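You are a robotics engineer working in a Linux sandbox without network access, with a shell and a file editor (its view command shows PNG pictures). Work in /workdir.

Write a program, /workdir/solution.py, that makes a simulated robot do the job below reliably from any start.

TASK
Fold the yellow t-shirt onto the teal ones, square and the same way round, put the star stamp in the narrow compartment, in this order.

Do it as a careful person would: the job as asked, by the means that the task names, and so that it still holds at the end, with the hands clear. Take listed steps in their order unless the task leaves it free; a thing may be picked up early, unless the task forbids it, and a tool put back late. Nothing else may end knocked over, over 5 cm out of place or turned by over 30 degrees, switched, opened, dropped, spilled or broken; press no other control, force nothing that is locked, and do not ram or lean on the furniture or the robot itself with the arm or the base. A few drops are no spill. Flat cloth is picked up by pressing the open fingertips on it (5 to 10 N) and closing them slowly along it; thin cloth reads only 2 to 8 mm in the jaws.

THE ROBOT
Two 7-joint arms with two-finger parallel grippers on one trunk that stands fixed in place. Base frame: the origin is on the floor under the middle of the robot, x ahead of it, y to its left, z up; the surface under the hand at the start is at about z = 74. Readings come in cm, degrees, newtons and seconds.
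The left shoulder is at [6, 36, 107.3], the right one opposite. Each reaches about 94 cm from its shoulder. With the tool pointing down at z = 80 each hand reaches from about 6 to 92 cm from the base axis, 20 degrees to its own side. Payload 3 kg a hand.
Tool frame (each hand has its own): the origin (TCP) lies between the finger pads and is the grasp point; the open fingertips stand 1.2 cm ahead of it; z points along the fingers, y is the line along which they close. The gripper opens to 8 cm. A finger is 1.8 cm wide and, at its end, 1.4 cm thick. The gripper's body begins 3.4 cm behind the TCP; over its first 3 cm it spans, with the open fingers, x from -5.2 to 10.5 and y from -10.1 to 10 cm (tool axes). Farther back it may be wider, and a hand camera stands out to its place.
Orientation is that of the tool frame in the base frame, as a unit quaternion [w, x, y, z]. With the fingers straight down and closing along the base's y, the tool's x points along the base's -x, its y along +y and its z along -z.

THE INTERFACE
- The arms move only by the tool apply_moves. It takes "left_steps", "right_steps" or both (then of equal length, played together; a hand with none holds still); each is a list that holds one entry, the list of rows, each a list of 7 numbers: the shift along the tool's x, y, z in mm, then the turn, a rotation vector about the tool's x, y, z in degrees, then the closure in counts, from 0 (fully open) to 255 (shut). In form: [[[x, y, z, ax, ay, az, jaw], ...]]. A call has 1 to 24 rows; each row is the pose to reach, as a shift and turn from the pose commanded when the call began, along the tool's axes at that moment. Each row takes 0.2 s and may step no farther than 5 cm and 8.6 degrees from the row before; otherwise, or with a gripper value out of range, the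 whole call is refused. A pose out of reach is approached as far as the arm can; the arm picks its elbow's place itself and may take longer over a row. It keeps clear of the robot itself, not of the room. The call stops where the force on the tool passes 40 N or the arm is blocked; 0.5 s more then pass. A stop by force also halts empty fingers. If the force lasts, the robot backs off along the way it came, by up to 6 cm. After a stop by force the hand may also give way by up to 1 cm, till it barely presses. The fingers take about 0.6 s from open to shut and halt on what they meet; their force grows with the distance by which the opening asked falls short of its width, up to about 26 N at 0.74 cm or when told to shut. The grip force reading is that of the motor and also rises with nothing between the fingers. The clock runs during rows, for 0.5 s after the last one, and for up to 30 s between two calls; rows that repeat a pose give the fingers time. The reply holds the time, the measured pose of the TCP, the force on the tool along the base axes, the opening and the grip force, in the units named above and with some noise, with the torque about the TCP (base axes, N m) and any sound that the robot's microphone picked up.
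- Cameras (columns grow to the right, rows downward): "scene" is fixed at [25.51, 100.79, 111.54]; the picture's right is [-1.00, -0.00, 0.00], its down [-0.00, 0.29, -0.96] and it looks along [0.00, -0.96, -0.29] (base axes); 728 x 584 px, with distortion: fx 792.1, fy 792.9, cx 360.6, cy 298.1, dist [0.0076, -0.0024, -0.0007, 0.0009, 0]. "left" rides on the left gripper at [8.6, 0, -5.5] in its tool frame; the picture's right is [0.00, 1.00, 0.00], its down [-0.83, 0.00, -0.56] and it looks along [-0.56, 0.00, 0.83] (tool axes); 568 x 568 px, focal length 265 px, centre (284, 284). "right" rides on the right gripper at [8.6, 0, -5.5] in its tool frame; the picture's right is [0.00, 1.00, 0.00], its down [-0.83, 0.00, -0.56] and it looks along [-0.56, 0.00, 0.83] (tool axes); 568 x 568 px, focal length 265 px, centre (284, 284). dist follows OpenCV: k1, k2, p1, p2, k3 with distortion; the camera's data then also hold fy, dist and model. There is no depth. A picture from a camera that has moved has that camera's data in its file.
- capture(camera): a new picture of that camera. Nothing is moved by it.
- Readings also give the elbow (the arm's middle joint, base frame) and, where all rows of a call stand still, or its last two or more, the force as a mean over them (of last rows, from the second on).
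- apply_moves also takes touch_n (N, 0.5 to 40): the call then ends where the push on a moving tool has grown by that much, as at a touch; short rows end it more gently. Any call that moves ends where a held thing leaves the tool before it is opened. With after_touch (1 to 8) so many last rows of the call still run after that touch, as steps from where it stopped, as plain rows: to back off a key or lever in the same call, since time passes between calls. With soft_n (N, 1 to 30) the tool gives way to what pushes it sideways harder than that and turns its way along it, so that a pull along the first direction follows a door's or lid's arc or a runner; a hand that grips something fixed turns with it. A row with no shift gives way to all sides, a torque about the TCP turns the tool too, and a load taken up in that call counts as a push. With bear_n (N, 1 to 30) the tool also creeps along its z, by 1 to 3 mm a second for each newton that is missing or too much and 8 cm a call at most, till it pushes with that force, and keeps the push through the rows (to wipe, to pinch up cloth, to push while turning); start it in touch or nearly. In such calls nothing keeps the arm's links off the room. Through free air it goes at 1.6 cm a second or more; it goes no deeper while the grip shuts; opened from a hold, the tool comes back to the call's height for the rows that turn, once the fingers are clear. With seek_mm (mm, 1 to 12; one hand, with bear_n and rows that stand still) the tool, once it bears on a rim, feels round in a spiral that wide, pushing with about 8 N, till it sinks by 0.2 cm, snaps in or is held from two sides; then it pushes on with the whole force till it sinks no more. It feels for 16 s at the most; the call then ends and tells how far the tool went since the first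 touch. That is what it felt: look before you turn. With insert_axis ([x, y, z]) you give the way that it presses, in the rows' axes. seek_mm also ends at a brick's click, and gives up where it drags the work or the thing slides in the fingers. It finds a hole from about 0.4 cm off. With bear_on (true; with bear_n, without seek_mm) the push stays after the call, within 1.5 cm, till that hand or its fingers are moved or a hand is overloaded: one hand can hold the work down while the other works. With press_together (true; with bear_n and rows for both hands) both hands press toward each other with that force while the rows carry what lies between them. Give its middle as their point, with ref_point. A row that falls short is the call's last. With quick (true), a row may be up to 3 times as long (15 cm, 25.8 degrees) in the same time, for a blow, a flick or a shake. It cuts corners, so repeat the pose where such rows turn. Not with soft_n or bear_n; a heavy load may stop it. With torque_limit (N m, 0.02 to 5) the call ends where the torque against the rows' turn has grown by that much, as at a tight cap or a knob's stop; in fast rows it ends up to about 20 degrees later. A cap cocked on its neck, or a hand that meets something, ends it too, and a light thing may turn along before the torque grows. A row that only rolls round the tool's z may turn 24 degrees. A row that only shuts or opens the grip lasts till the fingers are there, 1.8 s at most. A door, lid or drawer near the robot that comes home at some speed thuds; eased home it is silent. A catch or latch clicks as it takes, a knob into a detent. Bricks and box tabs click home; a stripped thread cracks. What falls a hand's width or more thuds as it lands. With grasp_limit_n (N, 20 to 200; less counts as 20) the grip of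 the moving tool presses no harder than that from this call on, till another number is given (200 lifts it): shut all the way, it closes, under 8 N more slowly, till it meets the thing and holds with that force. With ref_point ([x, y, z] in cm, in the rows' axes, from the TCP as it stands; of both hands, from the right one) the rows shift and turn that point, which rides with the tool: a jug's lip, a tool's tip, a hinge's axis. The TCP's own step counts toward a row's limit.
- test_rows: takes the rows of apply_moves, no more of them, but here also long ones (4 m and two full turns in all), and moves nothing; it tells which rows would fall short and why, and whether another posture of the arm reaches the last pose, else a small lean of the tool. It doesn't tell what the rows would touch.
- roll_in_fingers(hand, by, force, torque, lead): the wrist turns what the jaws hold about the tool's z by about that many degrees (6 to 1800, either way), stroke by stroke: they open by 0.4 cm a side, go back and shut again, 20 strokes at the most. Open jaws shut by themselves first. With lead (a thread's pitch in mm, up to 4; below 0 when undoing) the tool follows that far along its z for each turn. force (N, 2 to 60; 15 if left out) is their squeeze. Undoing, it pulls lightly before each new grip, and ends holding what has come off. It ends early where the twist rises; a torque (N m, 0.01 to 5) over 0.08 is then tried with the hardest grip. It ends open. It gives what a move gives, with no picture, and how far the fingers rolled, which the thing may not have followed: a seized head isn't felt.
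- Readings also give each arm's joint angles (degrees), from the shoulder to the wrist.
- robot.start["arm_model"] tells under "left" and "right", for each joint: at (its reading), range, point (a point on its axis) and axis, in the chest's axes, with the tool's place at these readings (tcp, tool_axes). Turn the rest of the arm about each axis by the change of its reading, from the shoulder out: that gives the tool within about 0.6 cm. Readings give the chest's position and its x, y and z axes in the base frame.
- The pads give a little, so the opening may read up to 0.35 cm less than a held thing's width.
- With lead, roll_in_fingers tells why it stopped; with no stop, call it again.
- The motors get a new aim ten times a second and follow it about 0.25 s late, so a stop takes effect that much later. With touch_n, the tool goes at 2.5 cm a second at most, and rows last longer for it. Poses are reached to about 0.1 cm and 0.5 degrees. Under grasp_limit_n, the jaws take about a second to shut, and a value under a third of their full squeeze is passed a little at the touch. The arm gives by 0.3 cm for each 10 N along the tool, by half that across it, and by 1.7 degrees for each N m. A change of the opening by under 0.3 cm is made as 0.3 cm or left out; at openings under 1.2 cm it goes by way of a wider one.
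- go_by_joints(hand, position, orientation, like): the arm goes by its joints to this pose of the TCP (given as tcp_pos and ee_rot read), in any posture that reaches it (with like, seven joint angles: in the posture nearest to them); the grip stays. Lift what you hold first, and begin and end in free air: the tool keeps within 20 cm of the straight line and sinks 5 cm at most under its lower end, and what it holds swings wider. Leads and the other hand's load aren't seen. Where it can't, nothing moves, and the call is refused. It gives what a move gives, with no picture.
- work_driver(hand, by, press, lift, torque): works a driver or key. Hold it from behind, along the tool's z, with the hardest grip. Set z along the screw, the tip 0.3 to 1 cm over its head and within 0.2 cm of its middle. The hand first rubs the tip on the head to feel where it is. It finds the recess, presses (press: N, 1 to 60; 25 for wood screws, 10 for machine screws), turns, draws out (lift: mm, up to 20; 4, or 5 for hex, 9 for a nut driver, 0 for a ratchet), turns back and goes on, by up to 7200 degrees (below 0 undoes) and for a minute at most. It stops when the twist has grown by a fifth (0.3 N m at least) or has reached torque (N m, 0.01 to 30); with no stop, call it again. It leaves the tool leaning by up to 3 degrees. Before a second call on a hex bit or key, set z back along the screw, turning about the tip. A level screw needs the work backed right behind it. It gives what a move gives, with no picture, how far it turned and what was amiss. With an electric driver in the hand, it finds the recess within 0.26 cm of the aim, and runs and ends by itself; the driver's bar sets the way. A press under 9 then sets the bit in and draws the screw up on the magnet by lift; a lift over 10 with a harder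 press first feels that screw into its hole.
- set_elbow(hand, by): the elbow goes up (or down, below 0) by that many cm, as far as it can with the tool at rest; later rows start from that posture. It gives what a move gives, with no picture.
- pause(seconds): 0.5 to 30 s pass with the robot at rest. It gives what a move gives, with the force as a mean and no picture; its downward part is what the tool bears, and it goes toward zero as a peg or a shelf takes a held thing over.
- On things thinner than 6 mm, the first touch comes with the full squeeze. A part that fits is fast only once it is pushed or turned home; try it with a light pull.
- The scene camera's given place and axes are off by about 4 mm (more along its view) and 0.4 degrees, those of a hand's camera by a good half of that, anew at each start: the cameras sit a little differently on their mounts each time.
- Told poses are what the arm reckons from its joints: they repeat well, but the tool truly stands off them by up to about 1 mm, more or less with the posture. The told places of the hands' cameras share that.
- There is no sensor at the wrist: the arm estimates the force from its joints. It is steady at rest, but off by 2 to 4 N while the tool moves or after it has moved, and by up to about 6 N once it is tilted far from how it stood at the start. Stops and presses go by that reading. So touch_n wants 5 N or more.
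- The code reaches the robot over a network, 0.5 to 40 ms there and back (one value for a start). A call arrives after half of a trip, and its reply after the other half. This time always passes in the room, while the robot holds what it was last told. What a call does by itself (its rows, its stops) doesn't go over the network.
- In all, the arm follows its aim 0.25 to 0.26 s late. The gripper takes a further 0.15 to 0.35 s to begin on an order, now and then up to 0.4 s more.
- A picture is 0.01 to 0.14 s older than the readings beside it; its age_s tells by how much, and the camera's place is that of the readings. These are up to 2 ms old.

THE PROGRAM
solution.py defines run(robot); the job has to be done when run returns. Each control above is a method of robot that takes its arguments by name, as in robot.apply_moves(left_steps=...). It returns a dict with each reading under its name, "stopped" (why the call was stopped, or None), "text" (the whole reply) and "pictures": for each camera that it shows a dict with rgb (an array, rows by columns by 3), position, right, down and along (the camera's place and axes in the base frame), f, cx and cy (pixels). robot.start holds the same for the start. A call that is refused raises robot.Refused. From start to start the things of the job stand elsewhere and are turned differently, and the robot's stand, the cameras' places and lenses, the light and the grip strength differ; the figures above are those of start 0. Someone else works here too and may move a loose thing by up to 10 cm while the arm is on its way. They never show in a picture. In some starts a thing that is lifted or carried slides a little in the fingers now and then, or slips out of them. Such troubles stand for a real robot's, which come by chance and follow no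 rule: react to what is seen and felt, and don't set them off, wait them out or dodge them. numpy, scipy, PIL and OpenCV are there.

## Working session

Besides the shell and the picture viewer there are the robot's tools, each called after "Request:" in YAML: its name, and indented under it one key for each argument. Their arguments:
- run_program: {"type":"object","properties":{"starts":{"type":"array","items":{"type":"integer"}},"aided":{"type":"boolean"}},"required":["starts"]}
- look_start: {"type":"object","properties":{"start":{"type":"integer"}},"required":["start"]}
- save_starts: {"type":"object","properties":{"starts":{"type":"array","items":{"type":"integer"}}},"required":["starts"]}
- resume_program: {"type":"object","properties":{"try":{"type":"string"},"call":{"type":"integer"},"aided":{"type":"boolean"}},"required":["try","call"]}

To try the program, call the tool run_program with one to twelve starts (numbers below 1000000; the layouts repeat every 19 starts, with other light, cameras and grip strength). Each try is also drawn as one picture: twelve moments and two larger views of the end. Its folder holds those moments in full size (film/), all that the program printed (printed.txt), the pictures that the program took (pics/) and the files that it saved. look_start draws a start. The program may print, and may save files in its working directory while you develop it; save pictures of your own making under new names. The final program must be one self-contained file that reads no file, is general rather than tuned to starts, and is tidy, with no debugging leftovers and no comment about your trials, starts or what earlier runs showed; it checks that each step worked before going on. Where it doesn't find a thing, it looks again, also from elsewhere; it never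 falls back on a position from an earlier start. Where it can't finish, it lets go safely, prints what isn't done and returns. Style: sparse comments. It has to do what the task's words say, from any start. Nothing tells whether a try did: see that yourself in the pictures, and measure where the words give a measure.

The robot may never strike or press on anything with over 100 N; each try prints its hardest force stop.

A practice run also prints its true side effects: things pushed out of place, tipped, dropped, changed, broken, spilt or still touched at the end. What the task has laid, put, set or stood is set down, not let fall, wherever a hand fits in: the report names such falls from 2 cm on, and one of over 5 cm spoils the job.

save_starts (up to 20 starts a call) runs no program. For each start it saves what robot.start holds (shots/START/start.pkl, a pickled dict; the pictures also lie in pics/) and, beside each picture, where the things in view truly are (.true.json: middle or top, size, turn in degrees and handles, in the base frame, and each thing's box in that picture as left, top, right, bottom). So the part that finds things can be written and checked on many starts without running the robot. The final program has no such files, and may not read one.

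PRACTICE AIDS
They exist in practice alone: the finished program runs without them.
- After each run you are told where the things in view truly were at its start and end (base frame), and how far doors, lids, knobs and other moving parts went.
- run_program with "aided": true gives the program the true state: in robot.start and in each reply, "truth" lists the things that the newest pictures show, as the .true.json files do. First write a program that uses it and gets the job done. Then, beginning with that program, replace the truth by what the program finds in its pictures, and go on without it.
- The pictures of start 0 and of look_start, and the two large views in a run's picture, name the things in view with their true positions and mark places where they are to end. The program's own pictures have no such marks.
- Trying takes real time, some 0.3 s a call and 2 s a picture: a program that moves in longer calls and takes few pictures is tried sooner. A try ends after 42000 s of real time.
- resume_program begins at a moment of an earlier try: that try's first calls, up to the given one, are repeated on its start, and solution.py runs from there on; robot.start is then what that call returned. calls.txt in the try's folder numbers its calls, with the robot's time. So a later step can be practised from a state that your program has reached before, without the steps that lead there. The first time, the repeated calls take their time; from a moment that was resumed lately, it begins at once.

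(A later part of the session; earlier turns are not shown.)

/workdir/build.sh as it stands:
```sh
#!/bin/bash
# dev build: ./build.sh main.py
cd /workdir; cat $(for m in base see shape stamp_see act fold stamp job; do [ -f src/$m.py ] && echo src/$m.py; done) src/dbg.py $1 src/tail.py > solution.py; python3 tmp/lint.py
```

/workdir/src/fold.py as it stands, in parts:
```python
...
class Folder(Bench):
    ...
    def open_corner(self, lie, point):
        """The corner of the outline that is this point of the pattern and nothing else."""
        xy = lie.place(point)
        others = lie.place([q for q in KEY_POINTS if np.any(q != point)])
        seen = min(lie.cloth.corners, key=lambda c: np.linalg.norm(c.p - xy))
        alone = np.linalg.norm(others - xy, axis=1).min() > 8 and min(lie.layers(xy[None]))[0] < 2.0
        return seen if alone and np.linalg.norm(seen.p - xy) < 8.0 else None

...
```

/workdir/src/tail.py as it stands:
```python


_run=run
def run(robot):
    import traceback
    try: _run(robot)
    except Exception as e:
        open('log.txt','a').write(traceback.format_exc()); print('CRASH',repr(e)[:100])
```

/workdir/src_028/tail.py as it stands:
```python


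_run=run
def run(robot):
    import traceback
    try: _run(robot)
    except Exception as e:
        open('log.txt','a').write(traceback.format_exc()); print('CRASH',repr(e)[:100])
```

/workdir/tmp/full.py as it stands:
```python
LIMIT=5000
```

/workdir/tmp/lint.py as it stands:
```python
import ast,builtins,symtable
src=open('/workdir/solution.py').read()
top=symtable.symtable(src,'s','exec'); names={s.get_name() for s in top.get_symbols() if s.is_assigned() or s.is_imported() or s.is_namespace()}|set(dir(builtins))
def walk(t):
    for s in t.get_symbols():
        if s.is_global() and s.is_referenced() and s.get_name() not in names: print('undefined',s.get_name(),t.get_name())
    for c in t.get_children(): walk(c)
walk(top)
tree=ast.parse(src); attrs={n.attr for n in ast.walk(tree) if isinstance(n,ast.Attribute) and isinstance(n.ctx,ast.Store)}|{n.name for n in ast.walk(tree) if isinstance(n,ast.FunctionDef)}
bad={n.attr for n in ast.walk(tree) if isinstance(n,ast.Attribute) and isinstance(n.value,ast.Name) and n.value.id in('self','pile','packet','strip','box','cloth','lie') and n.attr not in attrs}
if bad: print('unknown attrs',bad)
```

```bash
cd /workdir && cat src/stamp_see.py src/stamp.py
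```

```text
STAR_HEIGHT, BLOCK_HALF, KNOB_HEIGHT, KNOB_WIDTH = 1.4, 1.9, 5.1, 2.5
COMPARTMENT, RIM_HEIGHT, FLOOR_HEIGHT = np.array([7.0, 22.4]), 1.6, 0.5


def stars_on_wood(pic, z):
    """Where the picture shows small blue stars on bare wood, with their places on the level z; the plainest first."""
    rg, gb = chroma(pic["rgb"], 0.6)
    cool, yellow = -(rg + gb), yellowness(pic["rgb"])
    wood = max(np.median(np.r_[cool[(cool < -0.15) & (yellow < 0.2)], -0.3]), -0.42)
    count, labels, stats, _ = cv2.connectedComponentsWithStats(((cool > wood + 0.33) & (gb < 0.04)).astype(np.uint8))
    found = []
    for i in range(1, count):
        left, top, width, height, area = stats[i]
        if not 8 <= area <= 4000:
            continue
        window = np.s_[max(top - 8, 0):top + height + 8, max(left - 8, 0):left + width + 8]
        blob = (labels[window] == i).astype(np.uint8)
        near = cv2.dilate(blob, disc(2)) > 0
        ring = (cv2.dilate(blob, disc(4)) > 0) & ~near
        around, inside = np.median(cool[window][ring]), np.percentile(cool[window][blob > 0], 75)
        weight = np.clip(cool[window] - (2 * around + inside) / 3, 0, (inside - around) / 2) * near
        if np.percentile(cool[window][ring], 80) > wood + 0.3 or inside - around < 0.36 or np.median(yellow[window][ring]) > 0.25:
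            continue
        uv = np.array(ndimage.center_of_mass(weight)[::-1]) + [window[1].start, window[0].start]
        place = on_plane(pic, uv, z)
        size = max(width, height) * ((place - pic["position"]) @ pic["along"]) / pic["f"]
        if 0.3 < size < 3.2:
            found.append(((inside - around) * math.sqrt(area), uv, place))
    return [(uv, place) for _, uv, place in sorted(found, key=lambda star: -star[0])]


def fit_stamp(pics, guess, floor):
    """The middle and the turn of the block whose faces carry the stars seen near `guess`, or None."""
    seen = [(pic, uv) for pic in pics for uv, place in stars_on_wood(pic, floor + STAR_HEIGHT) if np.linalg.norm(place[:2] - guess) < 5]

    def misfit(v):
        normals = np.array([heading(v[2] + 90 * k) for k in range(4)])
        gaps = [2 * (v[3] - STAR_HEIGHT)]
        for pic, uv in seen:
            faces = v[:2] + BLOCK_HALF * normals[normals @ (pic["position"][:2] - v[:2]) > 0]
            gaps += list(min(faces - on_plane(pic, uv, floor + v[3])[:2], key=np.linalg.norm))
        return np.array(gaps)

    places = np.array([on_plane(pic, uv, floor + STAR_HEIGHT)[:2] for pic, uv in seen]).reshape(-1, 2)
    if len({id(pic) for pic, _ in seen}) < 2 or np.ptp(places, axis=0).max() < BLOCK_HALF * 0.8:
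        return None
    start = places.mean(0) + 1.3 * unit(sum(unit(places.mean(0) - pic["position"][:2]) for pic in pics))
    fit = min((optimize.least_squares(misfit, [*start, turn, STAR_HEIGHT], x_scale=[1, 1, 20, 1]) for turn in (0, 22, 45, 67)), key=lambda f: f.cost)
    open("log.txt", "a").write(f"   stamp fit {fit.x.round(2)} n={len(seen)} worst={np.abs(fit.fun).max():.2f}\n")  #DBG
    return (fit.x[:2], fit.x[2]) if np.abs(fit.fun).max() < 0.6 else None


def find_compartment(pic, centre, turn, z):
    """The box of thin wooden walls that lies within a few centimetres of the guess, or None."""
    rg, gb = chroma(pic["rgb"], 1.2)
    free = unhidden(pic)
    bare = (free > yellow_mask(pic["rgb"], free)) & (rg > 0)
    wood = (bare & (rg + gb > 0.55 * np.median(np.r_[(rg + gb)[bare], 0.0]))).astype(float)
    light = np.log(pic["rgb"].mean(-1) + 6)
    spans = [np.arange(-size / 2 - 4.5, size / 2 + 4.55, 0.1) for size in COMPARTMENT]
    own = np.stack(np.meshgrid(*spans, indexing="ij"), -1)
    fits = []
    for angle in turn + np.arange(-10.0, 10.1):
        axes = np.array([heading(angle), heading(angle + 90)])
        uv = project(pic, np.dstack([centre + own @ axes, np.full(own.shape[:2], z)]))
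        usable = ndimage.minimum_filter(sample(wood, uv), 9) > 0.5
        offset, strength, plain = np.zeros(2), np.zeros(2), np.zeros(2)
        for k in (0, 1):
            part = usable & (np.abs(own[..., 1 - k]) < COMPARTMENT[1 - k] / 2 - 1.5)
            bend = ndimage.gaussian_filter(sample(light, uv), 1.2, order=(2 - 2 * k, 2 * k))
            lines = ndimage.gaussian_filter1d(np.abs((bend * part).mean(1 - k)), 2.5) + 1e-4
            apart = round(10 * COMPARTMENT[k])
            pairs = np.sqrt(lines[:-apart] * lines[apart:])[10:-10]
            offset[k], strength[k], plain[k] = spans[k][10 + np.argmax(pairs)] + COMPARTMENT[k] / 2, pairs.max(), np.median(pairs)
        fits.append((strength[0], min(strength / plain), centre + offset @ axes, angle))
    _, contrast, middle, angle = max(fits, key=lambda fit: fit[0])
    open("log.txt", "a").write(f"   compartment {middle.round(2)} {angle:.1f} contrast {contrast:.1f}\n")  #DBG
    return Box(middle, angle, COMPARTMENT) if contrast > 3 else None


class Stamper(Folder):
    """Puts the stamp in the narrow compartment with the left hand."""

    def __init__(self, robot):
        super().__init__(robot)
        self.stamp = None

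    def find_compartment(self):
        guess = self.pile.place([self.pile.end(-1) - 1.4 - COMPARTMENT[0] / 2, 0]), self.pile.turn
        for height in (26, 34):
            pic = self.view("left", guess[0], height)
            shirts = Cloth(pic, self.pile.top + 2)
            guesses = [guess]
            if shirts.found and height > 30:
                seen = Outline(shirts.edge, self.pile.axes[0])
                guesses.append((seen.place([seen.end(-1) - 1.4 - COMPARTMENT[0] / 2, 0]), seen.turn))
            for centre, turn in guesses:
                box = find_compartment(pic, centre, turn, self.table + RIM_HEIGHT)
                if box:
                    return box
        raise Trouble("the narrow compartment is not in view")

    def glance(self, target, yaw, height=14):
        """A picture of a spot on the table, slantwise from close by."""
        self.park("right")
        pose = Pose(at(target - 0.75 * height * heading(yaw), self.table + height), yaw, [0, 0], 8)
        self.go(left=[self.raised("left", 14), pose])
        return self.picture("left")

    def stamp_hints(self):
        """Places where the stamp may be."""
        if self.stamp is not None:
            yield self.stamp
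        views = [lambda: self.picture("scene")] + [
            lambda spot=spot, yaw=yaw: self.glance(np.array(spot), yaw, 20)
            for spot, yaw in (([42, 42], -90), ([45, 45], -170), ([68, 45], -90), ([45, 15], -90), ([65, 10], -90), ([45, -15], -90))]
        for view in views:
            for _, place in stars_on_wood(view(), self.table + STAR_HEIGHT)[:3]:
                if self.near - 3 < place[0] < 85 and -30 < place[1] < 65:
                    yield place[:2]

    def find_stamp(self, compartment):
        """The stamp's middle, its turn and the level that it stands on."""
        for hint in self.stamp_hints():
            inside = compartment.outside(hint) < 0
            floor = self.table + FLOOR_HEIGHT * inside
            pics = []
            for yaw in compartment.turn - np.array([60, 120, 90]) if inside else (-85, -165, -40):
                pics.append(self.glance(hint, yaw))
                fit = fit_stamp(pics, hint, floor)
                if fit:
                    self.stamp = fit[0]
                    return *fit, floor
        raise Trouble("the stamp is not in view")

    def stamp_poses(self, centre, turn, floor, compartment):
        """The grip on the knob and the pose that sets the block square in the compartment, leaning alike."""
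        swing = wrap(4 * (compartment.turn - turn)) / 4
        options = []
        for aside in (0, -3, -6):
            spot = at(compartment.place([0, aside]), self.table + FLOOR_HEIGHT + KNOB_HEIGHT)
            for lean in range(-24, 25, 2):
                grip = Pose(at(centre, floor + KNOB_HEIGHT), compartment.turn - swing, lean * heading(compartment.turn - swing), 8)
                goal = Pose(spot, compartment.turn, lean * heading(compartment.turn), 0)
                if all(self.reaches("left", q.p + rise * UP, q.tilt) for q in (grip, goal) for rise in (0, 3)):
                    options.append((abs(lean) + abs(aside) / 10, grip, goal))
        if not options:
            raise Trouble("the stamp is out of reach")
        return min(options, key=lambda o: o[0])[1:]

    def set_down(self, pose):
        """Lower the stamp till it bears; gives how much higher than expected that is."""
        self.move(left=Pose(pose.p - 0.8 * UP), step=0.2, touch_n=5)
        log(self, f"set down {self.pos('left')[2] - pose.p[2]:.2f} f={self.state['left_force']}")  #DBG
        return self.pos("left")[2] - pose.p[2]

    def release(self):
        self.go(left=[Pose(gap=3.2), Pose(gap=4.5), Pose(gap=6)], hold=2)
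        self.go(left=Pose(self.pos("left") + 9 * UP))

    def stands_in(self, compartment):
        """Whether the stamp's star shows inside the compartment, from its left end."""
        pic = self.glance(self.stamp, compartment.turn - 90)
        places = [compartment.local(place[:2]) for _, place in stars_on_wood(pic, self.table + FLOOR_HEIGHT + STAR_HEIGHT)]
        log(self, f"stars in compartment {np.round(places, 1).tolist()}")  #DBG
        return any(abs(along) < COMPARTMENT[0] / 2 - 1.5 and abs(aside) < COMPARTMENT[1] / 2 - 1 for along, aside in places)

    def place_stamp(self):
        """One try at the stamp; True once it is seen standing in the compartment."""
        compartment = self.find_compartment()
        if self.stamp is not None and compartment.outside(self.stamp) < 0 and self.stands_in(compartment):
            return True
        centre, turn, floor = self.find_stamp(compartment)
        log_stamp(self, centre, turn, compartment)  #DBG
        grip, goal = self.stamp_poses(centre, turn, floor, compartment)
        self.go(left=[self.raised("left", 14), grip._replace(p=grip.p + 8 * UP)])
        self.go(left=Pose(grip.p + 3.5 * UP))
        stars_now = stars_on_wood(self.picture("left"), floor + STAR_HEIGHT)
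        log(self, f"hover {[(p[:2] - centre).round(2) for _, p in stars_now]} want {(-BLOCK_HALF * heading(grip.yaw)).round(2)}")  #DBG
        if not any(np.linalg.norm(place[:2] - centre + BLOCK_HALF * heading(grip.yaw)) < 0.9 for _, place in stars_now):
            raise Trouble("the stamp has been moved")
        self.go(left=grip, touch_n=8)
        self.go(left=[Pose(gap=5), Pose(gap=3.5), Pose(gap=0)], hold=3)
        log(self, "gripped")  #DBG
        if not self.holds_stamp():
            self.release()
            raise Trouble("the stamp's knob was missed")
        rise = (RIM_HEIGHT + 1.3) * UP
        over = goal._replace(p=goal.p + rise - FLOOR_HEIGHT * UP)
        self.go(left=[Pose(grip.p + rise), over], step=2.0, hold=1)
        self.stamp = goal.p[:2]
        log(self, "carried"); snap(self, "left")  #DBG
        if not self.holds_stamp():
            self.release()
            raise Trouble("the stamp slipped from the fingers")
        if self.set_down(goal) > RIM_HEIGHT - FLOOR_HEIGHT - 0.4:
            self.go(left=[Pose(over.p + UP), grip._replace(p=grip.p + rise + UP, gap=0)], step=2.0)
            self.set_down(grip)
            self.stamp = centre
        self.release()
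        return False

    def holds_stamp(self):
        return self.aim_gap["left"] == 0 and abs(self.gap("left") - KNOB_WIDTH) < 1.0
```

```bash
cd /workdir && python3 - <<'E'
s=open('src/fold.py').read()
old="""        return seen if alone and np.linalg.norm(seen.p - xy) < 8.0 else None"""
new="""        near = np.linalg.norm(seen.p - xy) < np.clip(np.linalg.norm(others - seen.p, axis=1).min() / 2, 8, 12)
        return seen if alone and near else None"""
assert old in s
open('src/fold.py','w').write(s.replace(old,new))
E
cat tmp/d3.py | head -60; ./build.sh tmp/full.py
```

```text
import os,sys,glob,re
sys.path.insert(0,'/workdir/tmp'); os.makedirs('/workdir/tmp/dry',exist_ok=True); os.chdir('/workdir/tmp/dry')
from fake import Fake
exec(open('/workdir/solution.py').read())
class F(Fake):
    def apply_moves(s,**kw):
        r=dict(super().apply_moves(**kw),text='')
        return r
    def capture(s,camera): return dict(s.st)
    def go_by_joints(s,**kw): return dict(s.st)
lowest_point=lambda pics,top: top-[0,0,50]
Cloth.has_moved=lambda s,p: False
def trial(run,views,step,**kw):
    d=f'/workdir/runs/{run}'; k=int(run.split('start')[1])%19
    L=open(d+'/log.txt').read(); r=F(k); g=Job(r)
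    g.near,g.wall=map(float,re.search(r'limits (\S+) (\S+)',L).groups())
    pile_of(g,run.split('start')[1],run[:3])
    pics=[pickle.load(open(glob.glob(f'{d}/v{v:02d}_*.pkl')[0],'rb'))[0] for v in views]
    def view(h,target,height,back=0):
        g.park(OTHER[h]); g.go(**{h:g.view_pose(target,height)}); return pics[0]
    g.view=view; g.picture=lambda c: pics[0]; g.find_pile=lambda: True; g.follow_pile=lambda: True
    def ap(h,**kw): pass
    mv=g.move
    def move(**kw):
        if kw.get('step')==0.2: kw={**kw,**{h:Pose(at(kw[h].p,75.5)) for h in HANDS if h in kw}}
        return mv(**kw)
    g.move=move
    for a,v in kw.items(): setattr(g,a,v)
    open('log.txt','w').close()
    try: out=getattr(g,step)()
    except Trouble as e: out=repr(e)
    tags=[l[1:l.index('] t=')] for l in open('log.txt') if l.startswith('[') and not l.startswith('[touch')]
    print(run[4:],views,step,out,round(r.t),re.sub(' +',' ','; '.join(t[:60] for t in tags)).replace('array','')[:230])
if __name__=='__main__':
    for a in [('028_start39',[6],'smooth'),('028_start55',[4],'smooth'),('028_start42',[5],'smooth'),('028_start55',[4],'fold_left'),('028_start43',[8],'fold_right'),('028_start39',[11],'fold_right'),('028_start54',[9],'fold_right'),
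          ('028_start42',[9],'fold_half'),('028_start55',[8],'turn_round'),('028_start54',[12],'turn_round'),('028_start55',[10],'stack'),
          ('028_start40',[3],'spread'),('028_start40',[6],'spread'),('028_start43',[4],'spread'),('028_start43',[9],'spread'),('028_start39',[8],'spread'),('028_start54',[3],'spread')]: trial(*a)
    trial('028_start55',[11],'stack',spot=np.array([48,21.]))
```

```bash
cd /workdir && timeout 500 python3 tmp/d3.py 2>&1 | cut -c1-260
```

```text
start39 [6] smooth True 18 fit err=0.73 v=[34.0,-20.1,4.3,99.8,18.1] area=1395 over=-0.; slack [([-0.83314661, 4.42287173]),([-3.65074076,-; pinched; drawn [0.0,0.0,0.0] [0.0,0.0,0.0]
start55 [4] smooth True 4 fit err=0.29 v=[35.6,-20.7,-0.9,179.4,22.1] area=1504 over=-; slack [([0.17035054,0.08302928]),([-0.03762775, 0.
start42 [5] smooth True 18 fit err=0.57 v=[38.4,-24.2,-1.9,-97.0,18.0] area=1414 over=-; slack [([1.64104127,3.28319187]),([-2.09869627,-5.; pinched; drawn [0.0,0.0,0.0] [0.0,0.0,0.0]
start55 [4] fold_left True 20 fit err=0.29 v=[35.6,-20.7,-0.9,179.4,22.1] area=1504 over=-; pinched; over
start43 [8] fold_right True 20 fit err=0.55 v=[36.2,-14.7,5.9,89.8,12.4] area=1053 over=9.7; left crease off [ 0.4 -1. ]; pinched; over
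start39 [11] fold_right True 20 fit err=0.18 v=[34.2,-11.5,-4.0,89.4,13.6] area=1139 over=6.; left crease off [-0.1 1.3]; pinched; over
start54 [9] fold_right Spoilt('the left side is not folded well') 3 fit err=0.23 v=[39.4,-15.6,-6.1,86.2,14.7] area=1216 over=4.; left crease off [2.4 3.2]
start42 [9] fold_half True 21 box [ 55.9 -23.2] 16.7 [42.6 17.9] ends -21.7 22.1 bulge 0.8; left [ 72.2 -10.9 75.4] yaw -73 tilt [ 3. -11.]; right [ 77.3 -24.2 75.4] yaw 107 tilt [-2. -1.]; pinched; arc; arc
start55 [8] turn_round False 25 box [ 43.1 -17.6] -175.5 [20.8 18.9] ends -10.6 11.7 bulge 1; star [-1.5 0.2]; pinched; spun
start54 [12] turn_round Spoilt('the collar is not in the middle') 3 box [ 48.6 -18.6] -172.7 [20.3 19.3] ends -10.4 10.8 bulge 1; star [-1.1 3.1]
start55 [10] stack False 45 box [ 48.8 -19.4] 3.8 [20.8 18.5] ends -10.9 11.5 bulge 1.1/; star [-2.2 -0.1]; left [ 56.6 -11.4 75.4] yaw -86 tilt [-7. -0.]; right [ 58.1 -26.3 75.4] yaw 94 tilt [-7. -0.]; pinched; carry; carry; carry
start40 [3] spread False 48 fit err=0.68 v=[25.9,-43.3,42.8,-180.2,12.1] area=880 over=2; pinched; tip [ 50. -22. 109.]; took; shaken; hangs; laid
start40 [6] spread False 27 fit err=1.26 v=[20.9,-27.0,-30.2,-166.2,12.0] area=964 over=; pinched; hangs; laid
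start43 [4] spread False 26 fit err=1.07 v=[23.6,-10.8,-38.1,-175.2,12.6] area=861 over=; pinched; hangs; laid
start43 [9] spread False 51 fit err=0.55 v=[36.1,-14.8,5.9,89.8,12.5] area=1057 over=9.6; pinched; tip [ 50. -20.5 109. ]; took; shaken; hangs; laid
start39 [8] spread False 51 fit err=0.47 v=[32.1,-12.9,-1.4,93.8,14.5] area=1205 over=6.; pinched; tip [ 50. -19.3 109. ]; took; shaken; hangs; laid
start54 [3] spread False 26 fit err=0.92 v=[32.7,-36.5,42.4,-180.6,12.5] area=865 over=2; pinched; hangs; laid
start55 [11] stack True 3 box [49. 21.7] 9.8 [21.4 19. ] ends -10.9 12.1 bulge 1.4/0.; star [-1.4 0.4]; on pile: off [-1.6 1.1 0.2 0.6] teal 0.0
```

```bash
cd /workdir && echo "LIMIT=6500" > tmp/full.py && ./build.sh tmp/full.py && rm -rf src_030 && cp -r src src_030
```

```text
(no output)
```

Request:
run_program:
  starts: [69,70,71,72,73,74,75,76,77,78,79,80]
  aided: true

```text
start 69: the program ran to its end; ended at 1026 s after 516 calls; force stops 24, the hardest at 105 N; side effects: tee pile was pushed out of place; tee pile was pushed out of place; tee tray was pushed out of place; picture: runs/030_start69/film.png
truly, at the start (base frame, cm): yellow t-shirt middle [65.5, -46.6, 76.2], its own corners (two of the hem, then the upper outer ends) [[61.0, -49.9, 74.3], [65.8, -45.9, 74.2], [70.0, -51.9, 74.1], [58.8, -36.2, 74.2]], the middle of its top edge [69.2, -42.2, 74.2], 22% lying open; star stamp middle [42.0, 47.0, 77.1], turned -90.0 degrees; narrow compartment top [44.4, 27.6, 74.5], turned -95.0 degrees; folded teal t-shirt middle [60.2, 26.1, 77.6], turned -94.0 degrees; folded teal t-shirt middle [60.9, 25.8, 75.5], turned -95.0 degrees; shirt tray middle [57.2, 26.6, 74.8], turned -95.0 degrees
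truly, at the end (base frame, cm): yellow t-shirt middle [44.3, -13.3, 76.2], its own corners (two of the hem, then the upper outer ends) [[41.9, 9.2, 77.4], [44.3, -8.2, 77.4], [45.0, -27.3, 76.2], [48.4, -7.4, 77.5]], the middle of its top edge [44.7, -12.0, 74.8], 27% lying open; star stamp middle [42.0, 47.0, 77.1], turned -90.0 degrees; narrow compartment top [35.1, -0.9, 74.5], turned -80.0 degrees; folded teal t-shirt middle [58.4, 6.2, 78.2], turned -113.0 degrees; folded teal t-shirt middle [50.6, 6.9, 76.2], turned -91.0 degrees
Not done: the shirt is not on the pile and the stamp is not put away: the pinch caught no cloth

start 70: the program ran to its end; ended at 807 s after 335 calls; force stops 1, the hardest at 40 N; side effects: none; picture: runs/030_start70/film.png
truly, at the start (base frame, cm): yellow t-shirt middle [72.5, -49.8, 76.2], its own corners (two of the hem, then the upper outer ends) [[67.3, -52.0, 74.3], [72.9, -49.2, 74.2], [75.5, -56.1, 74.1], [68.4, -38.2, 74.2]], the middle of its top edge [77.2, -46.4, 74.2], 22% lying open; star stamp middle [43.5, 47.0, 77.1], turned -113.0 degrees; narrow compartment top [41.7, 21.8, 74.5], turned -94.0 degrees; folded teal t-shirt middle [57.5, 20.4, 77.6], turned -94.0 degrees; folded teal t-shirt middle [58.2, 20.1, 75.5], turned -95.0 degrees; shirt tray middle [54.5, 20.8, 74.8], turned -94.0 degrees
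truly, at the end (base frame, cm): yellow t-shirt middle [47.0, -10.8, 75.6], its own corners (two of the hem, then the upper outer ends) [[37.1, -11.2, 75.0], [38.7, -9.4, 74.6], [45.1, -16.0, 76.6], [50.3, -9.6, 74.5]], the middle of its top edge [35.0, -10.6, 74.8], 25% lying open; star stamp middle [43.5, 47.0, 77.1], turned -113.0 degrees; narrow compartment top [41.7, 21.8, 74.5], turned -94.0 degrees; folded teal t-shirt middle [57.5, 20.4, 77.6], turned -94.0 degrees; towel middle [68.4, 69.0, 76.4], its own corners [[63.9, 81.5, 74.1], [73.9, 70.8, 74.1], [56.9, 60.8, 74.5], [71.0, 80.0, 76.7]], 16% lying open; folded teal t-shirt middle [58.2, 20.1, 75.5], turned -95.0 degrees; shirt tray middle [54.5, 20.8, 74.8], turned -94.0 degrees
Not done: the shirt is not on the pile and the stamp is not put away: the front of the shirt is not on top

start 71: the program ran to its end; ended at 466 s after 215 calls; force stops 0; side effects: none; picture: runs/030_start71/film.png
truly, at the start (base frame, cm): yellow t-shirt middle [66.4, -48.1, 76.2], its own corners (two of the hem, then the upper outer ends) [[61.5, -50.8, 74.3], [66.7, -47.5, 74.2], [70.1, -54.0, 74.1], [61.2, -36.9, 74.2]], the middle of its top edge [70.7, -44.3, 74.2], 22% lying open; star stamp middle [44.0, 51.3, 77.1], turned -98.0 degrees; narrow compartment top [42.3, 30.7, 74.5], turned -99.0 degrees; folded teal t-shirt middle [58.0, 28.1, 77.6], turned -98.0 degrees; folded teal t-shirt middle [58.6, 27.4, 75.5], turned -99.0 degrees; shirt tray middle [55.0, 28.7, 74.8], turned -99.0 degrees
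truly, at the end (base frame, cm): yellow t-shirt middle [58.0, 28.4, 79.9], its own corners (two of the hem, then the upper outer ends) [[68.9, 31.0, 79.7], [67.5, 25.3, 79.4], [61.3, 30.4, 79.9], [56.2, 36.1, 79.5]], the middle of its top edge [68.2, 28.6, 79.4], 28% lying open; star stamp middle [42.2, 30.7, 77.6], turned -103.0 degrees; narrow compartment top [42.3, 30.7, 74.5], turned -99.0 degrees; folded teal t-shirt middle [58.0, 28.1, 77.6], turned -98.0 degrees; folded teal t-shirt middle [58.6, 27.4, 75.5], turned -99.0 degrees; shirt tray middle [55.0, 28.7, 74.8], turned -99.0 degrees; towel middle [68.3, 74.0, 76.4], its own corners [[63.9, 86.5, 74.1], [73.9, 75.8, 74.1], [56.9, 65.8, 74.5], [71.0, 85.0, 76.7]], 16% lying open

start 72: the program ran to its end; ended at 975 s after 433 calls; force stops 0; side effects: none; picture: runs/030_start72/film.png
truly, at the start (base frame, cm): yellow t-shirt middle [72.7, -46.4, 76.2], its own corners (two of the hem, then the upper outer ends) [[67.1, -46.6, 74.3], [73.3, -46.0, 74.2], [73.4, -53.4, 74.1], [73.0, -34.1, 74.2]], the middle of its top edge [78.3, -44.9, 74.2], 22% lying open; star stamp middle [36.8, 44.3, 77.1], turned -115.0 degrees; narrow compartment top [38.8, 18.8, 74.5], turned -76.0 degrees; folded teal t-shirt middle [54.3, 22.3, 77.6], turned -76.0 degrees; folded teal t-shirt middle [55.0, 23.1, 75.5], turned -77.0 degrees; shirt tray middle [51.2, 21.8, 74.8], turned -76.0 degrees
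truly, at the end (base frame, cm): yellow t-shirt middle [57.9, -19.6, 74.4], its own corners (two of the hem, then the upper outer ends) [[35.3, -33.9, 74.3], [36.3, -4.9, 75.2], [66.1, 1.5, 74.8], [67.7, -43.6, 74.7]], the middle of its top edge [76.3, -19.3, 74.2], 92% lying open; star stamp middle [36.8, 44.3, 77.1], turned -115.0 degrees; folded teal t-shirt middle [54.4, 22.4, 77.6], turned -76.0 degrees; folded teal t-shirt middle [55.1, 23.1, 75.5], turned -77.0 degrees; shirt tray middle [51.4, 21.8, 74.8], turned -76.0 degrees
Not done: the shirt is not on the pile and the stamp is not put away: the hanging tip was missed

start 73: the program ran to its end; ended at 797 s after 467 calls; force stops 24, the hardest at 67 N; side effects: none; picture: runs/030_start73/film.png
truly, at the start (base frame, cm): yellow t-shirt middle [80.6, -44.7, 76.2], its own corners (two of the hem, then the upper outer ends) [[76.0, -47.7, 74.3], [81.0, -44.0, 74.2], [84.8, -50.3, 74.1], [74.5, -34.0, 74.2]], the middle of its top edge [84.6, -40.5, 74.2], 22% lying open; star stamp middle [47.4, 41.6, 77.1], turned -106.0 degrees; narrow compartment top [47.4, 17.1, 74.5], turned -84.0 degrees; folded teal t-shirt middle [63.2, 18.7, 77.6], turned -83.0 degrees; shirt tray middle [60.1, 18.6, 74.8], turned -84.0 degrees; folded teal t-shirt middle [64.1, 19.4, 75.5], turned -84.0 degrees
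truly, at the end (base frame, cm): yellow t-shirt middle [63.8, -20.2, 74.4], its own corners (two of the hem, then the upper outer ends) [[42.8, -37.0, 75.7], [42.6, -6.7, 75.9], [72.7, 3.0, 74.1], [76.3, -42.5, 74.9]], the middle of its top edge [83.8, -19.1, 74.4], 96% lying open; star stamp middle [47.4, 41.6, 77.1], turned -106.0 degrees; narrow compartment top [47.4, 17.1, 74.5], turned -84.0 degrees; folded teal t-shirt middle [63.2, 18.7, 77.6], turned -83.0 degrees; folded teal t-shirt middle [64.1, 19.4, 75.5], turned -84.0 degrees; shirt tray middle [60.1, 18.6, 74.8], turned -84.0 degrees
Not done: the shirt is not on the pile and the stamp is not put away: stopped in row 11 (left hand): the arm was blocked (hand on the other arm); the commanded pose is now the measured one

start 74: the program ran to its end; ended at 824 s after 329 calls; force stops 0; side effects: none; picture: runs/030_start74/film.png
truly, at the start (base frame, cm): yellow t-shirt middle [63.6, -55.7, 76.2], its own corners (two of the hem, then the upper outer ends) [[58.2, -57.0, 74.3], [64.1, -55.2, 74.2], [65.6, -62.4, 74.1], [61.5, -43.6, 74.2]], the middle of its top edge [68.8, -53.1, 74.2], 22% lying open; star stamp middle [35.8, 41.0, 77.1], turned -108.0 degrees; narrow compartment top [32.6, 18.4, 74.5], turned -79.0 degrees; folded teal t-shirt middle [48.2, 21.2, 77.6], turned -79.0 degrees; folded teal t-shirt middle [49.0, 22.0, 75.5], turned -80.0 degrees; shirt tray middle [45.2, 20.8, 74.8], turned -79.0 degrees
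truly, at the end (base frame, cm): yellow t-shirt middle [56.9, -20.3, 74.4], its own corners (two of the hem, then the upper outer ends) [[35.2, -35.0, 75.9], [36.5, -5.3, 76.3], [69.3, 1.8, 74.3], [67.1, -44.8, 75.2]], the middle of its top edge [76.7, -20.6, 74.2], 96% lying open; star stamp middle [35.8, 41.0, 77.1], turned -108.0 degrees; narrow compartment top [32.6, 18.4, 74.5], turned -79.0 degrees; towel middle [58.4, 64.0, 76.4], its own corners [[53.9, 76.5, 74.1], [63.9, 65.8, 74.1], [46.9, 55.8, 74.5], [61.0, 75.0, 76.7]], 16% lying open; folded teal t-shirt middle [48.2, 21.2, 77.6], turned -79.0 degrees; folded teal t-shirt middle [49.0, 22.0, 75.5], turned -80.0 degrees; shirt tray middle [45.2, 20.8, 74.8], turned -79.0 degrees
Not done: the shirt is not on the pile and the stamp is not put away: the shirt is not folded square

start 75: the program ran to its end; ended at 375 s after 164 calls; force stops 0; side effects: none; picture: runs/030_start75/film.png
truly, at the start (base frame, cm): yellow t-shirt middle [65.0, -44.1, 76.2], its own corners (two of the hem, then the upper outer ends) [[59.4, -44.4, 74.3], [65.6, -43.7, 74.2], [65.8, -51.1, 74.1], [65.1, -31.8, 74.2]], the middle of its top edge [70.5, -42.5, 74.2], 22% lying open; star stamp middle [31.0, 47.4, 77.1], turned -102.0 degrees; narrow compartment top [33.2, 31.8, 74.5], turned -94.0 degrees; folded teal t-shirt middle [49.1, 30.6, 77.6], turned -93.0 degrees; folded teal t-shirt middle [49.8, 30.3, 75.5], turned -94.0 degrees; shirt tray middle [46.0, 31.0, 74.8], turned -94.0 degrees
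truly, at the end (base frame, cm): yellow t-shirt middle [47.7, 30.6, 79.9], its own corners (two of the hem, then the upper outer ends) [[55.7, 31.8, 79.1], [56.0, 27.2, 79.6], [49.6, 32.7, 79.7], [48.9, 36.7, 79.9]], the middle of its top edge [58.7, 30.2, 78.8], 29% lying open; star stamp middle [33.1, 31.6, 77.6], turned -101.0 degrees; narrow compartment top [33.2, 31.8, 74.5], turned -94.0 degrees; folded teal t-shirt middle [49.1, 30.6, 77.6], turned -93.0 degrees; folded teal t-shirt middle [49.8, 30.3, 75.5], turned -94.0 degrees; shirt tray middle [46.0, 31.0, 74.8], turned -94.0 degrees; towel middle [58.4, 74.0, 76.4], its own corners [[53.9, 86.5, 74.1], [64.0, 75.8, 74.1], [46.9, 65.8, 74.5], [61.0, 84.9, 76.7]], 16% lying open

start 76: the program ran to its end; ended at 386 s after 178 calls; force stops 0; side effects: none; picture: runs/030_start76/film.png
truly, at the start (base frame, cm): yellow t-shirt middle [67.3, -50.1, 76.2], its own corners (two of the hem, then the upper outer ends) [[62.6, -53.0, 74.3], [67.7, -49.4, 74.2], [71.4, -55.8, 74.1], [61.4, -39.3, 74.2]], the middle of its top edge [71.4, -46.0, 74.2], 22% lying open; star stamp middle [35.4, 46.5, 77.1], turned -88.0 degrees; narrow compartment top [37.0, 21.1, 74.5], turned -90.0 degrees; folded teal t-shirt middle [52.9, 21.0, 77.6], turned -90.0 degrees; folded teal t-shirt middle [53.6, 21.0, 75.5], turned -91.0 degrees; shirt tray middle [49.9, 21.1, 74.8], turned -90.0 degrees
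truly, at the end (base frame, cm): yellow t-shirt middle [51.0, 21.1, 79.9], its own corners (two of the hem, then the upper outer ends) [[60.8, 21.7, 79.9], [62.1, 18.1, 79.4], [50.5, 23.3, 79.1], [52.2, 24.3, 80.1]], the middle of its top edge [61.3, 22.6, 80.1], 26% lying open; star stamp middle [36.7, 20.8, 77.6], turned -91.0 degrees; narrow compartment top [37.0, 21.1, 74.5], turned -90.0 degrees; folded teal t-shirt middle [53.0, 21.0, 77.6], turned -90.0 degrees; folded teal t-shirt middle [53.6, 21.0, 75.5], turned -91.0 degrees; shirt tray middle [49.9, 21.1, 74.8], turned -90.0 degrees

start 77: the program ran to its end; ended at 366 s after 164 calls; force stops 0; side effects: none; picture: runs/030_start77/film.png
truly, at the start (base frame, cm): yellow t-shirt middle [71.2, -41.3, 76.2], its own corners (two of the hem, then the upper outer ends) [[67.0, -44.9, 74.3], [71.5, -40.7, 74.2], [76.1, -46.4, 74.1], [63.9, -31.5, 74.2]], the middle of its top edge [74.7, -36.7, 74.2], 22% lying open; star stamp middle [40.9, 49.8, 77.1], turned -118.0 degrees; narrow compartment top [39.7, 26.4, 74.5], turned -106.0 degrees; folded teal t-shirt middle [55.0, 21.9, 77.6], turned -105.0 degrees; folded teal t-shirt middle [55.6, 21.6, 75.5], turned -106.0 degrees; shirt tray middle [52.1, 22.9, 74.8], turned -106.0 degrees
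truly, at the end (base frame, cm): yellow t-shirt middle [55.0, 22.7, 79.9], its own corners (two of the hem, then the upper outer ends) [[64.0, 22.3, 79.2], [62.2, 18.8, 79.7], [58.1, 25.2, 80.4], [59.0, 25.8, 79.5]], the middle of its top edge [64.6, 18.3, 78.8], 27% lying open; star stamp middle [39.1, 26.0, 77.6], turned -109.0 degrees; narrow compartment top [39.7, 26.4, 74.5], turned -106.0 degrees; folded teal t-shirt middle [55.0, 21.9, 77.6], turned -105.0 degrees; folded teal t-shirt middle [55.6, 21.6, 75.5], turned -106.0 degrees; shirt tray middle [52.1, 22.9, 74.8], turned -106.0 degrees; towel middle [63.4, 74.0, 76.4], its own corners [[58.9, 86.5, 74.1], [69.0, 75.8, 74.1], [51.9, 65.8, 74.5], [66.0, 84.9, 76.7]], 16% lying open

start 78: the program ran to its end; ended at 908 s after 373 calls; force stops 0; side effects: none; picture: runs/030_start78/film.png
truly, at the start (base frame, cm): yellow t-shirt middle [59.6, -49.4, 76.2], its own corners (two of the hem, then the upper outer ends) [[55.3, -53.0, 74.3], [59.8, -48.7, 74.2], [64.4, -54.5, 74.1], [52.2, -39.5, 74.2]], the middle of its top edge [63.0, -44.8, 74.2], 22% lying open; star stamp middle [33.5, 40.4, 77.1], turned -100.0 degrees; narrow compartment top [35.5, 18.1, 74.5], turned -109.0 degrees; folded teal t-shirt middle [50.4, 12.6, 77.6], turned -109.0 degrees; folded teal t-shirt middle [51.0, 12.5, 75.5], turned -110.0 degrees; shirt tray middle [47.6, 13.8, 74.8], turned -109.0 degrees
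truly, at the end (base frame, cm): yellow t-shirt middle [47.5, -29.9, 74.6], its own corners (two of the hem, then the upper outer ends) [[68.6, -45.4, 74.2], [68.2, -13.7, 75.2], [35.8, -5.9, 75.6], [36.7, -52.7, 76.2]], the middle of its top edge [43.5, -29.4, 75.3], 76% lying open; star stamp middle [33.5, 40.4, 77.1], turned -100.0 degrees; narrow compartment top [35.5, 18.1, 74.5], turned -109.0 degrees; towel middle [58.4, 64.0, 76.4], its own corners [[53.9, 76.5, 74.1], [63.9, 65.8, 74.1], [46.9, 55.8, 74.5], [61.0, 75.0, 76.7]], 16% lying open; folded teal t-shirt middle [50.4, 12.6, 77.6], turned -109.0 degrees; folded teal t-shirt middle [51.0, 12.5, 75.5], turned -110.0 degrees; shirt tray middle [47.6, 13.8, 74.8], turned -109.0 degrees
Not done: the shirt is not on the pile and the stamp is not put away: the shirt is not folded square

start 79: the program ran to its end; ended at 398 s after 177 calls; force stops 0; side effects: none; picture: runs/030_start79/film.png
truly, at the start (base frame, cm): yellow t-shirt middle [63.2, -49.6, 76.2], its own corners (two of the hem, then the upper outer ends) [[58.2, -52.0, 74.3], [63.6, -49.0, 74.2], [66.6, -55.7, 74.1], [58.6, -38.2, 74.2]], the middle of its top edge [67.7, -46.0, 74.2], 22% lying open; star stamp middle [32.0, 45.9, 77.1], turned -84.0 degrees; narrow compartment top [31.7, 24.3, 74.5], turned -91.0 degrees; folded teal t-shirt middle [47.6, 23.9, 77.6], turned -90.0 degrees; folded teal t-shirt middle [48.3, 23.9, 75.5], turned -91.0 degrees; shirt tray middle [44.5, 24.1, 74.8], turned -91.0 degrees
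truly, at the end (base frame, cm): yellow t-shirt middle [46.7, 24.2, 79.8], its own corners (two of the hem, then the upper outer ends) [[56.4, 27.2, 79.5], [56.0, 21.9, 79.6], [49.3, 25.6, 79.1], [45.9, 31.6, 79.6]], the middle of its top edge [57.8, 24.1, 78.8], 27% lying open; star stamp middle [32.2, 24.4, 77.6], turned -86.0 degrees; narrow compartment top [31.7, 24.3, 74.5], turned -91.0 degrees; folded teal t-shirt middle [47.6, 23.9, 77.6], turned -90.0 degrees; folded teal t-shirt middle [48.3, 23.9, 75.5], turned -91.0 degrees; shirt tray middle [44.5, 24.1, 74.8], turned -91.0 degrees

start 80: the program ran to its end; ended at 896 s after 374 calls; force stops 0; side effects: none; picture: runs/030_start80/film.png
truly, at the start (base frame, cm): yellow t-shirt middle [74.8, -48.6, 76.2], its own corners (two of the hem, then the upper outer ends) [[70.8, -52.4, 74.3], [75.0, -47.9, 74.2], [79.9, -53.4, 74.1], [67.0, -39.1, 74.1]], the middle of its top edge [78.0, -43.8, 74.2], 22% lying open; star stamp middle [42.0, 45.1, 77.1], turned -115.0 degrees; folded teal t-shirt middle [59.3, 19.9, 77.6], turned -72.0 degrees; folded teal t-shirt middle [60.0, 20.4, 75.5], turned -73.0 degrees; shirt tray middle [56.4, 19.1, 74.8], turned -72.0 degrees
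truly, at the end (base frame, cm): yellow t-shirt middle [46.5, -27.4, 75.1], its own corners (two of the hem, then the upper outer ends) [[52.0, -10.7, 74.5], [49.6, -6.6, 74.2], [60.3, -33.1, 74.1], [54.0, -37.3, 76.1]], the middle of its top edge [39.6, -46.3, 75.1], 52% lying open; star stamp middle [42.0, 45.1, 77.1], turned -115.0 degrees; towel middle [68.4, 69.0, 76.4], its own corners [[63.9, 81.5, 74.1], [73.9, 70.8, 74.1], [56.9, 60.8, 74.5], [71.0, 80.0, 76.7]], 16% lying open; folded teal t-shirt middle [59.3, 19.9, 77.6], turned -72.0 degrees; folded teal t-shirt middle [60.0, 20.4, 75.5], turned -73.0 degrees; shirt tray middle [56.4, 19.1, 74.8], turned -72.0 degrees
Not done: the shirt is not on the pile and the stamp is not put away: the shirt is not folded square
```

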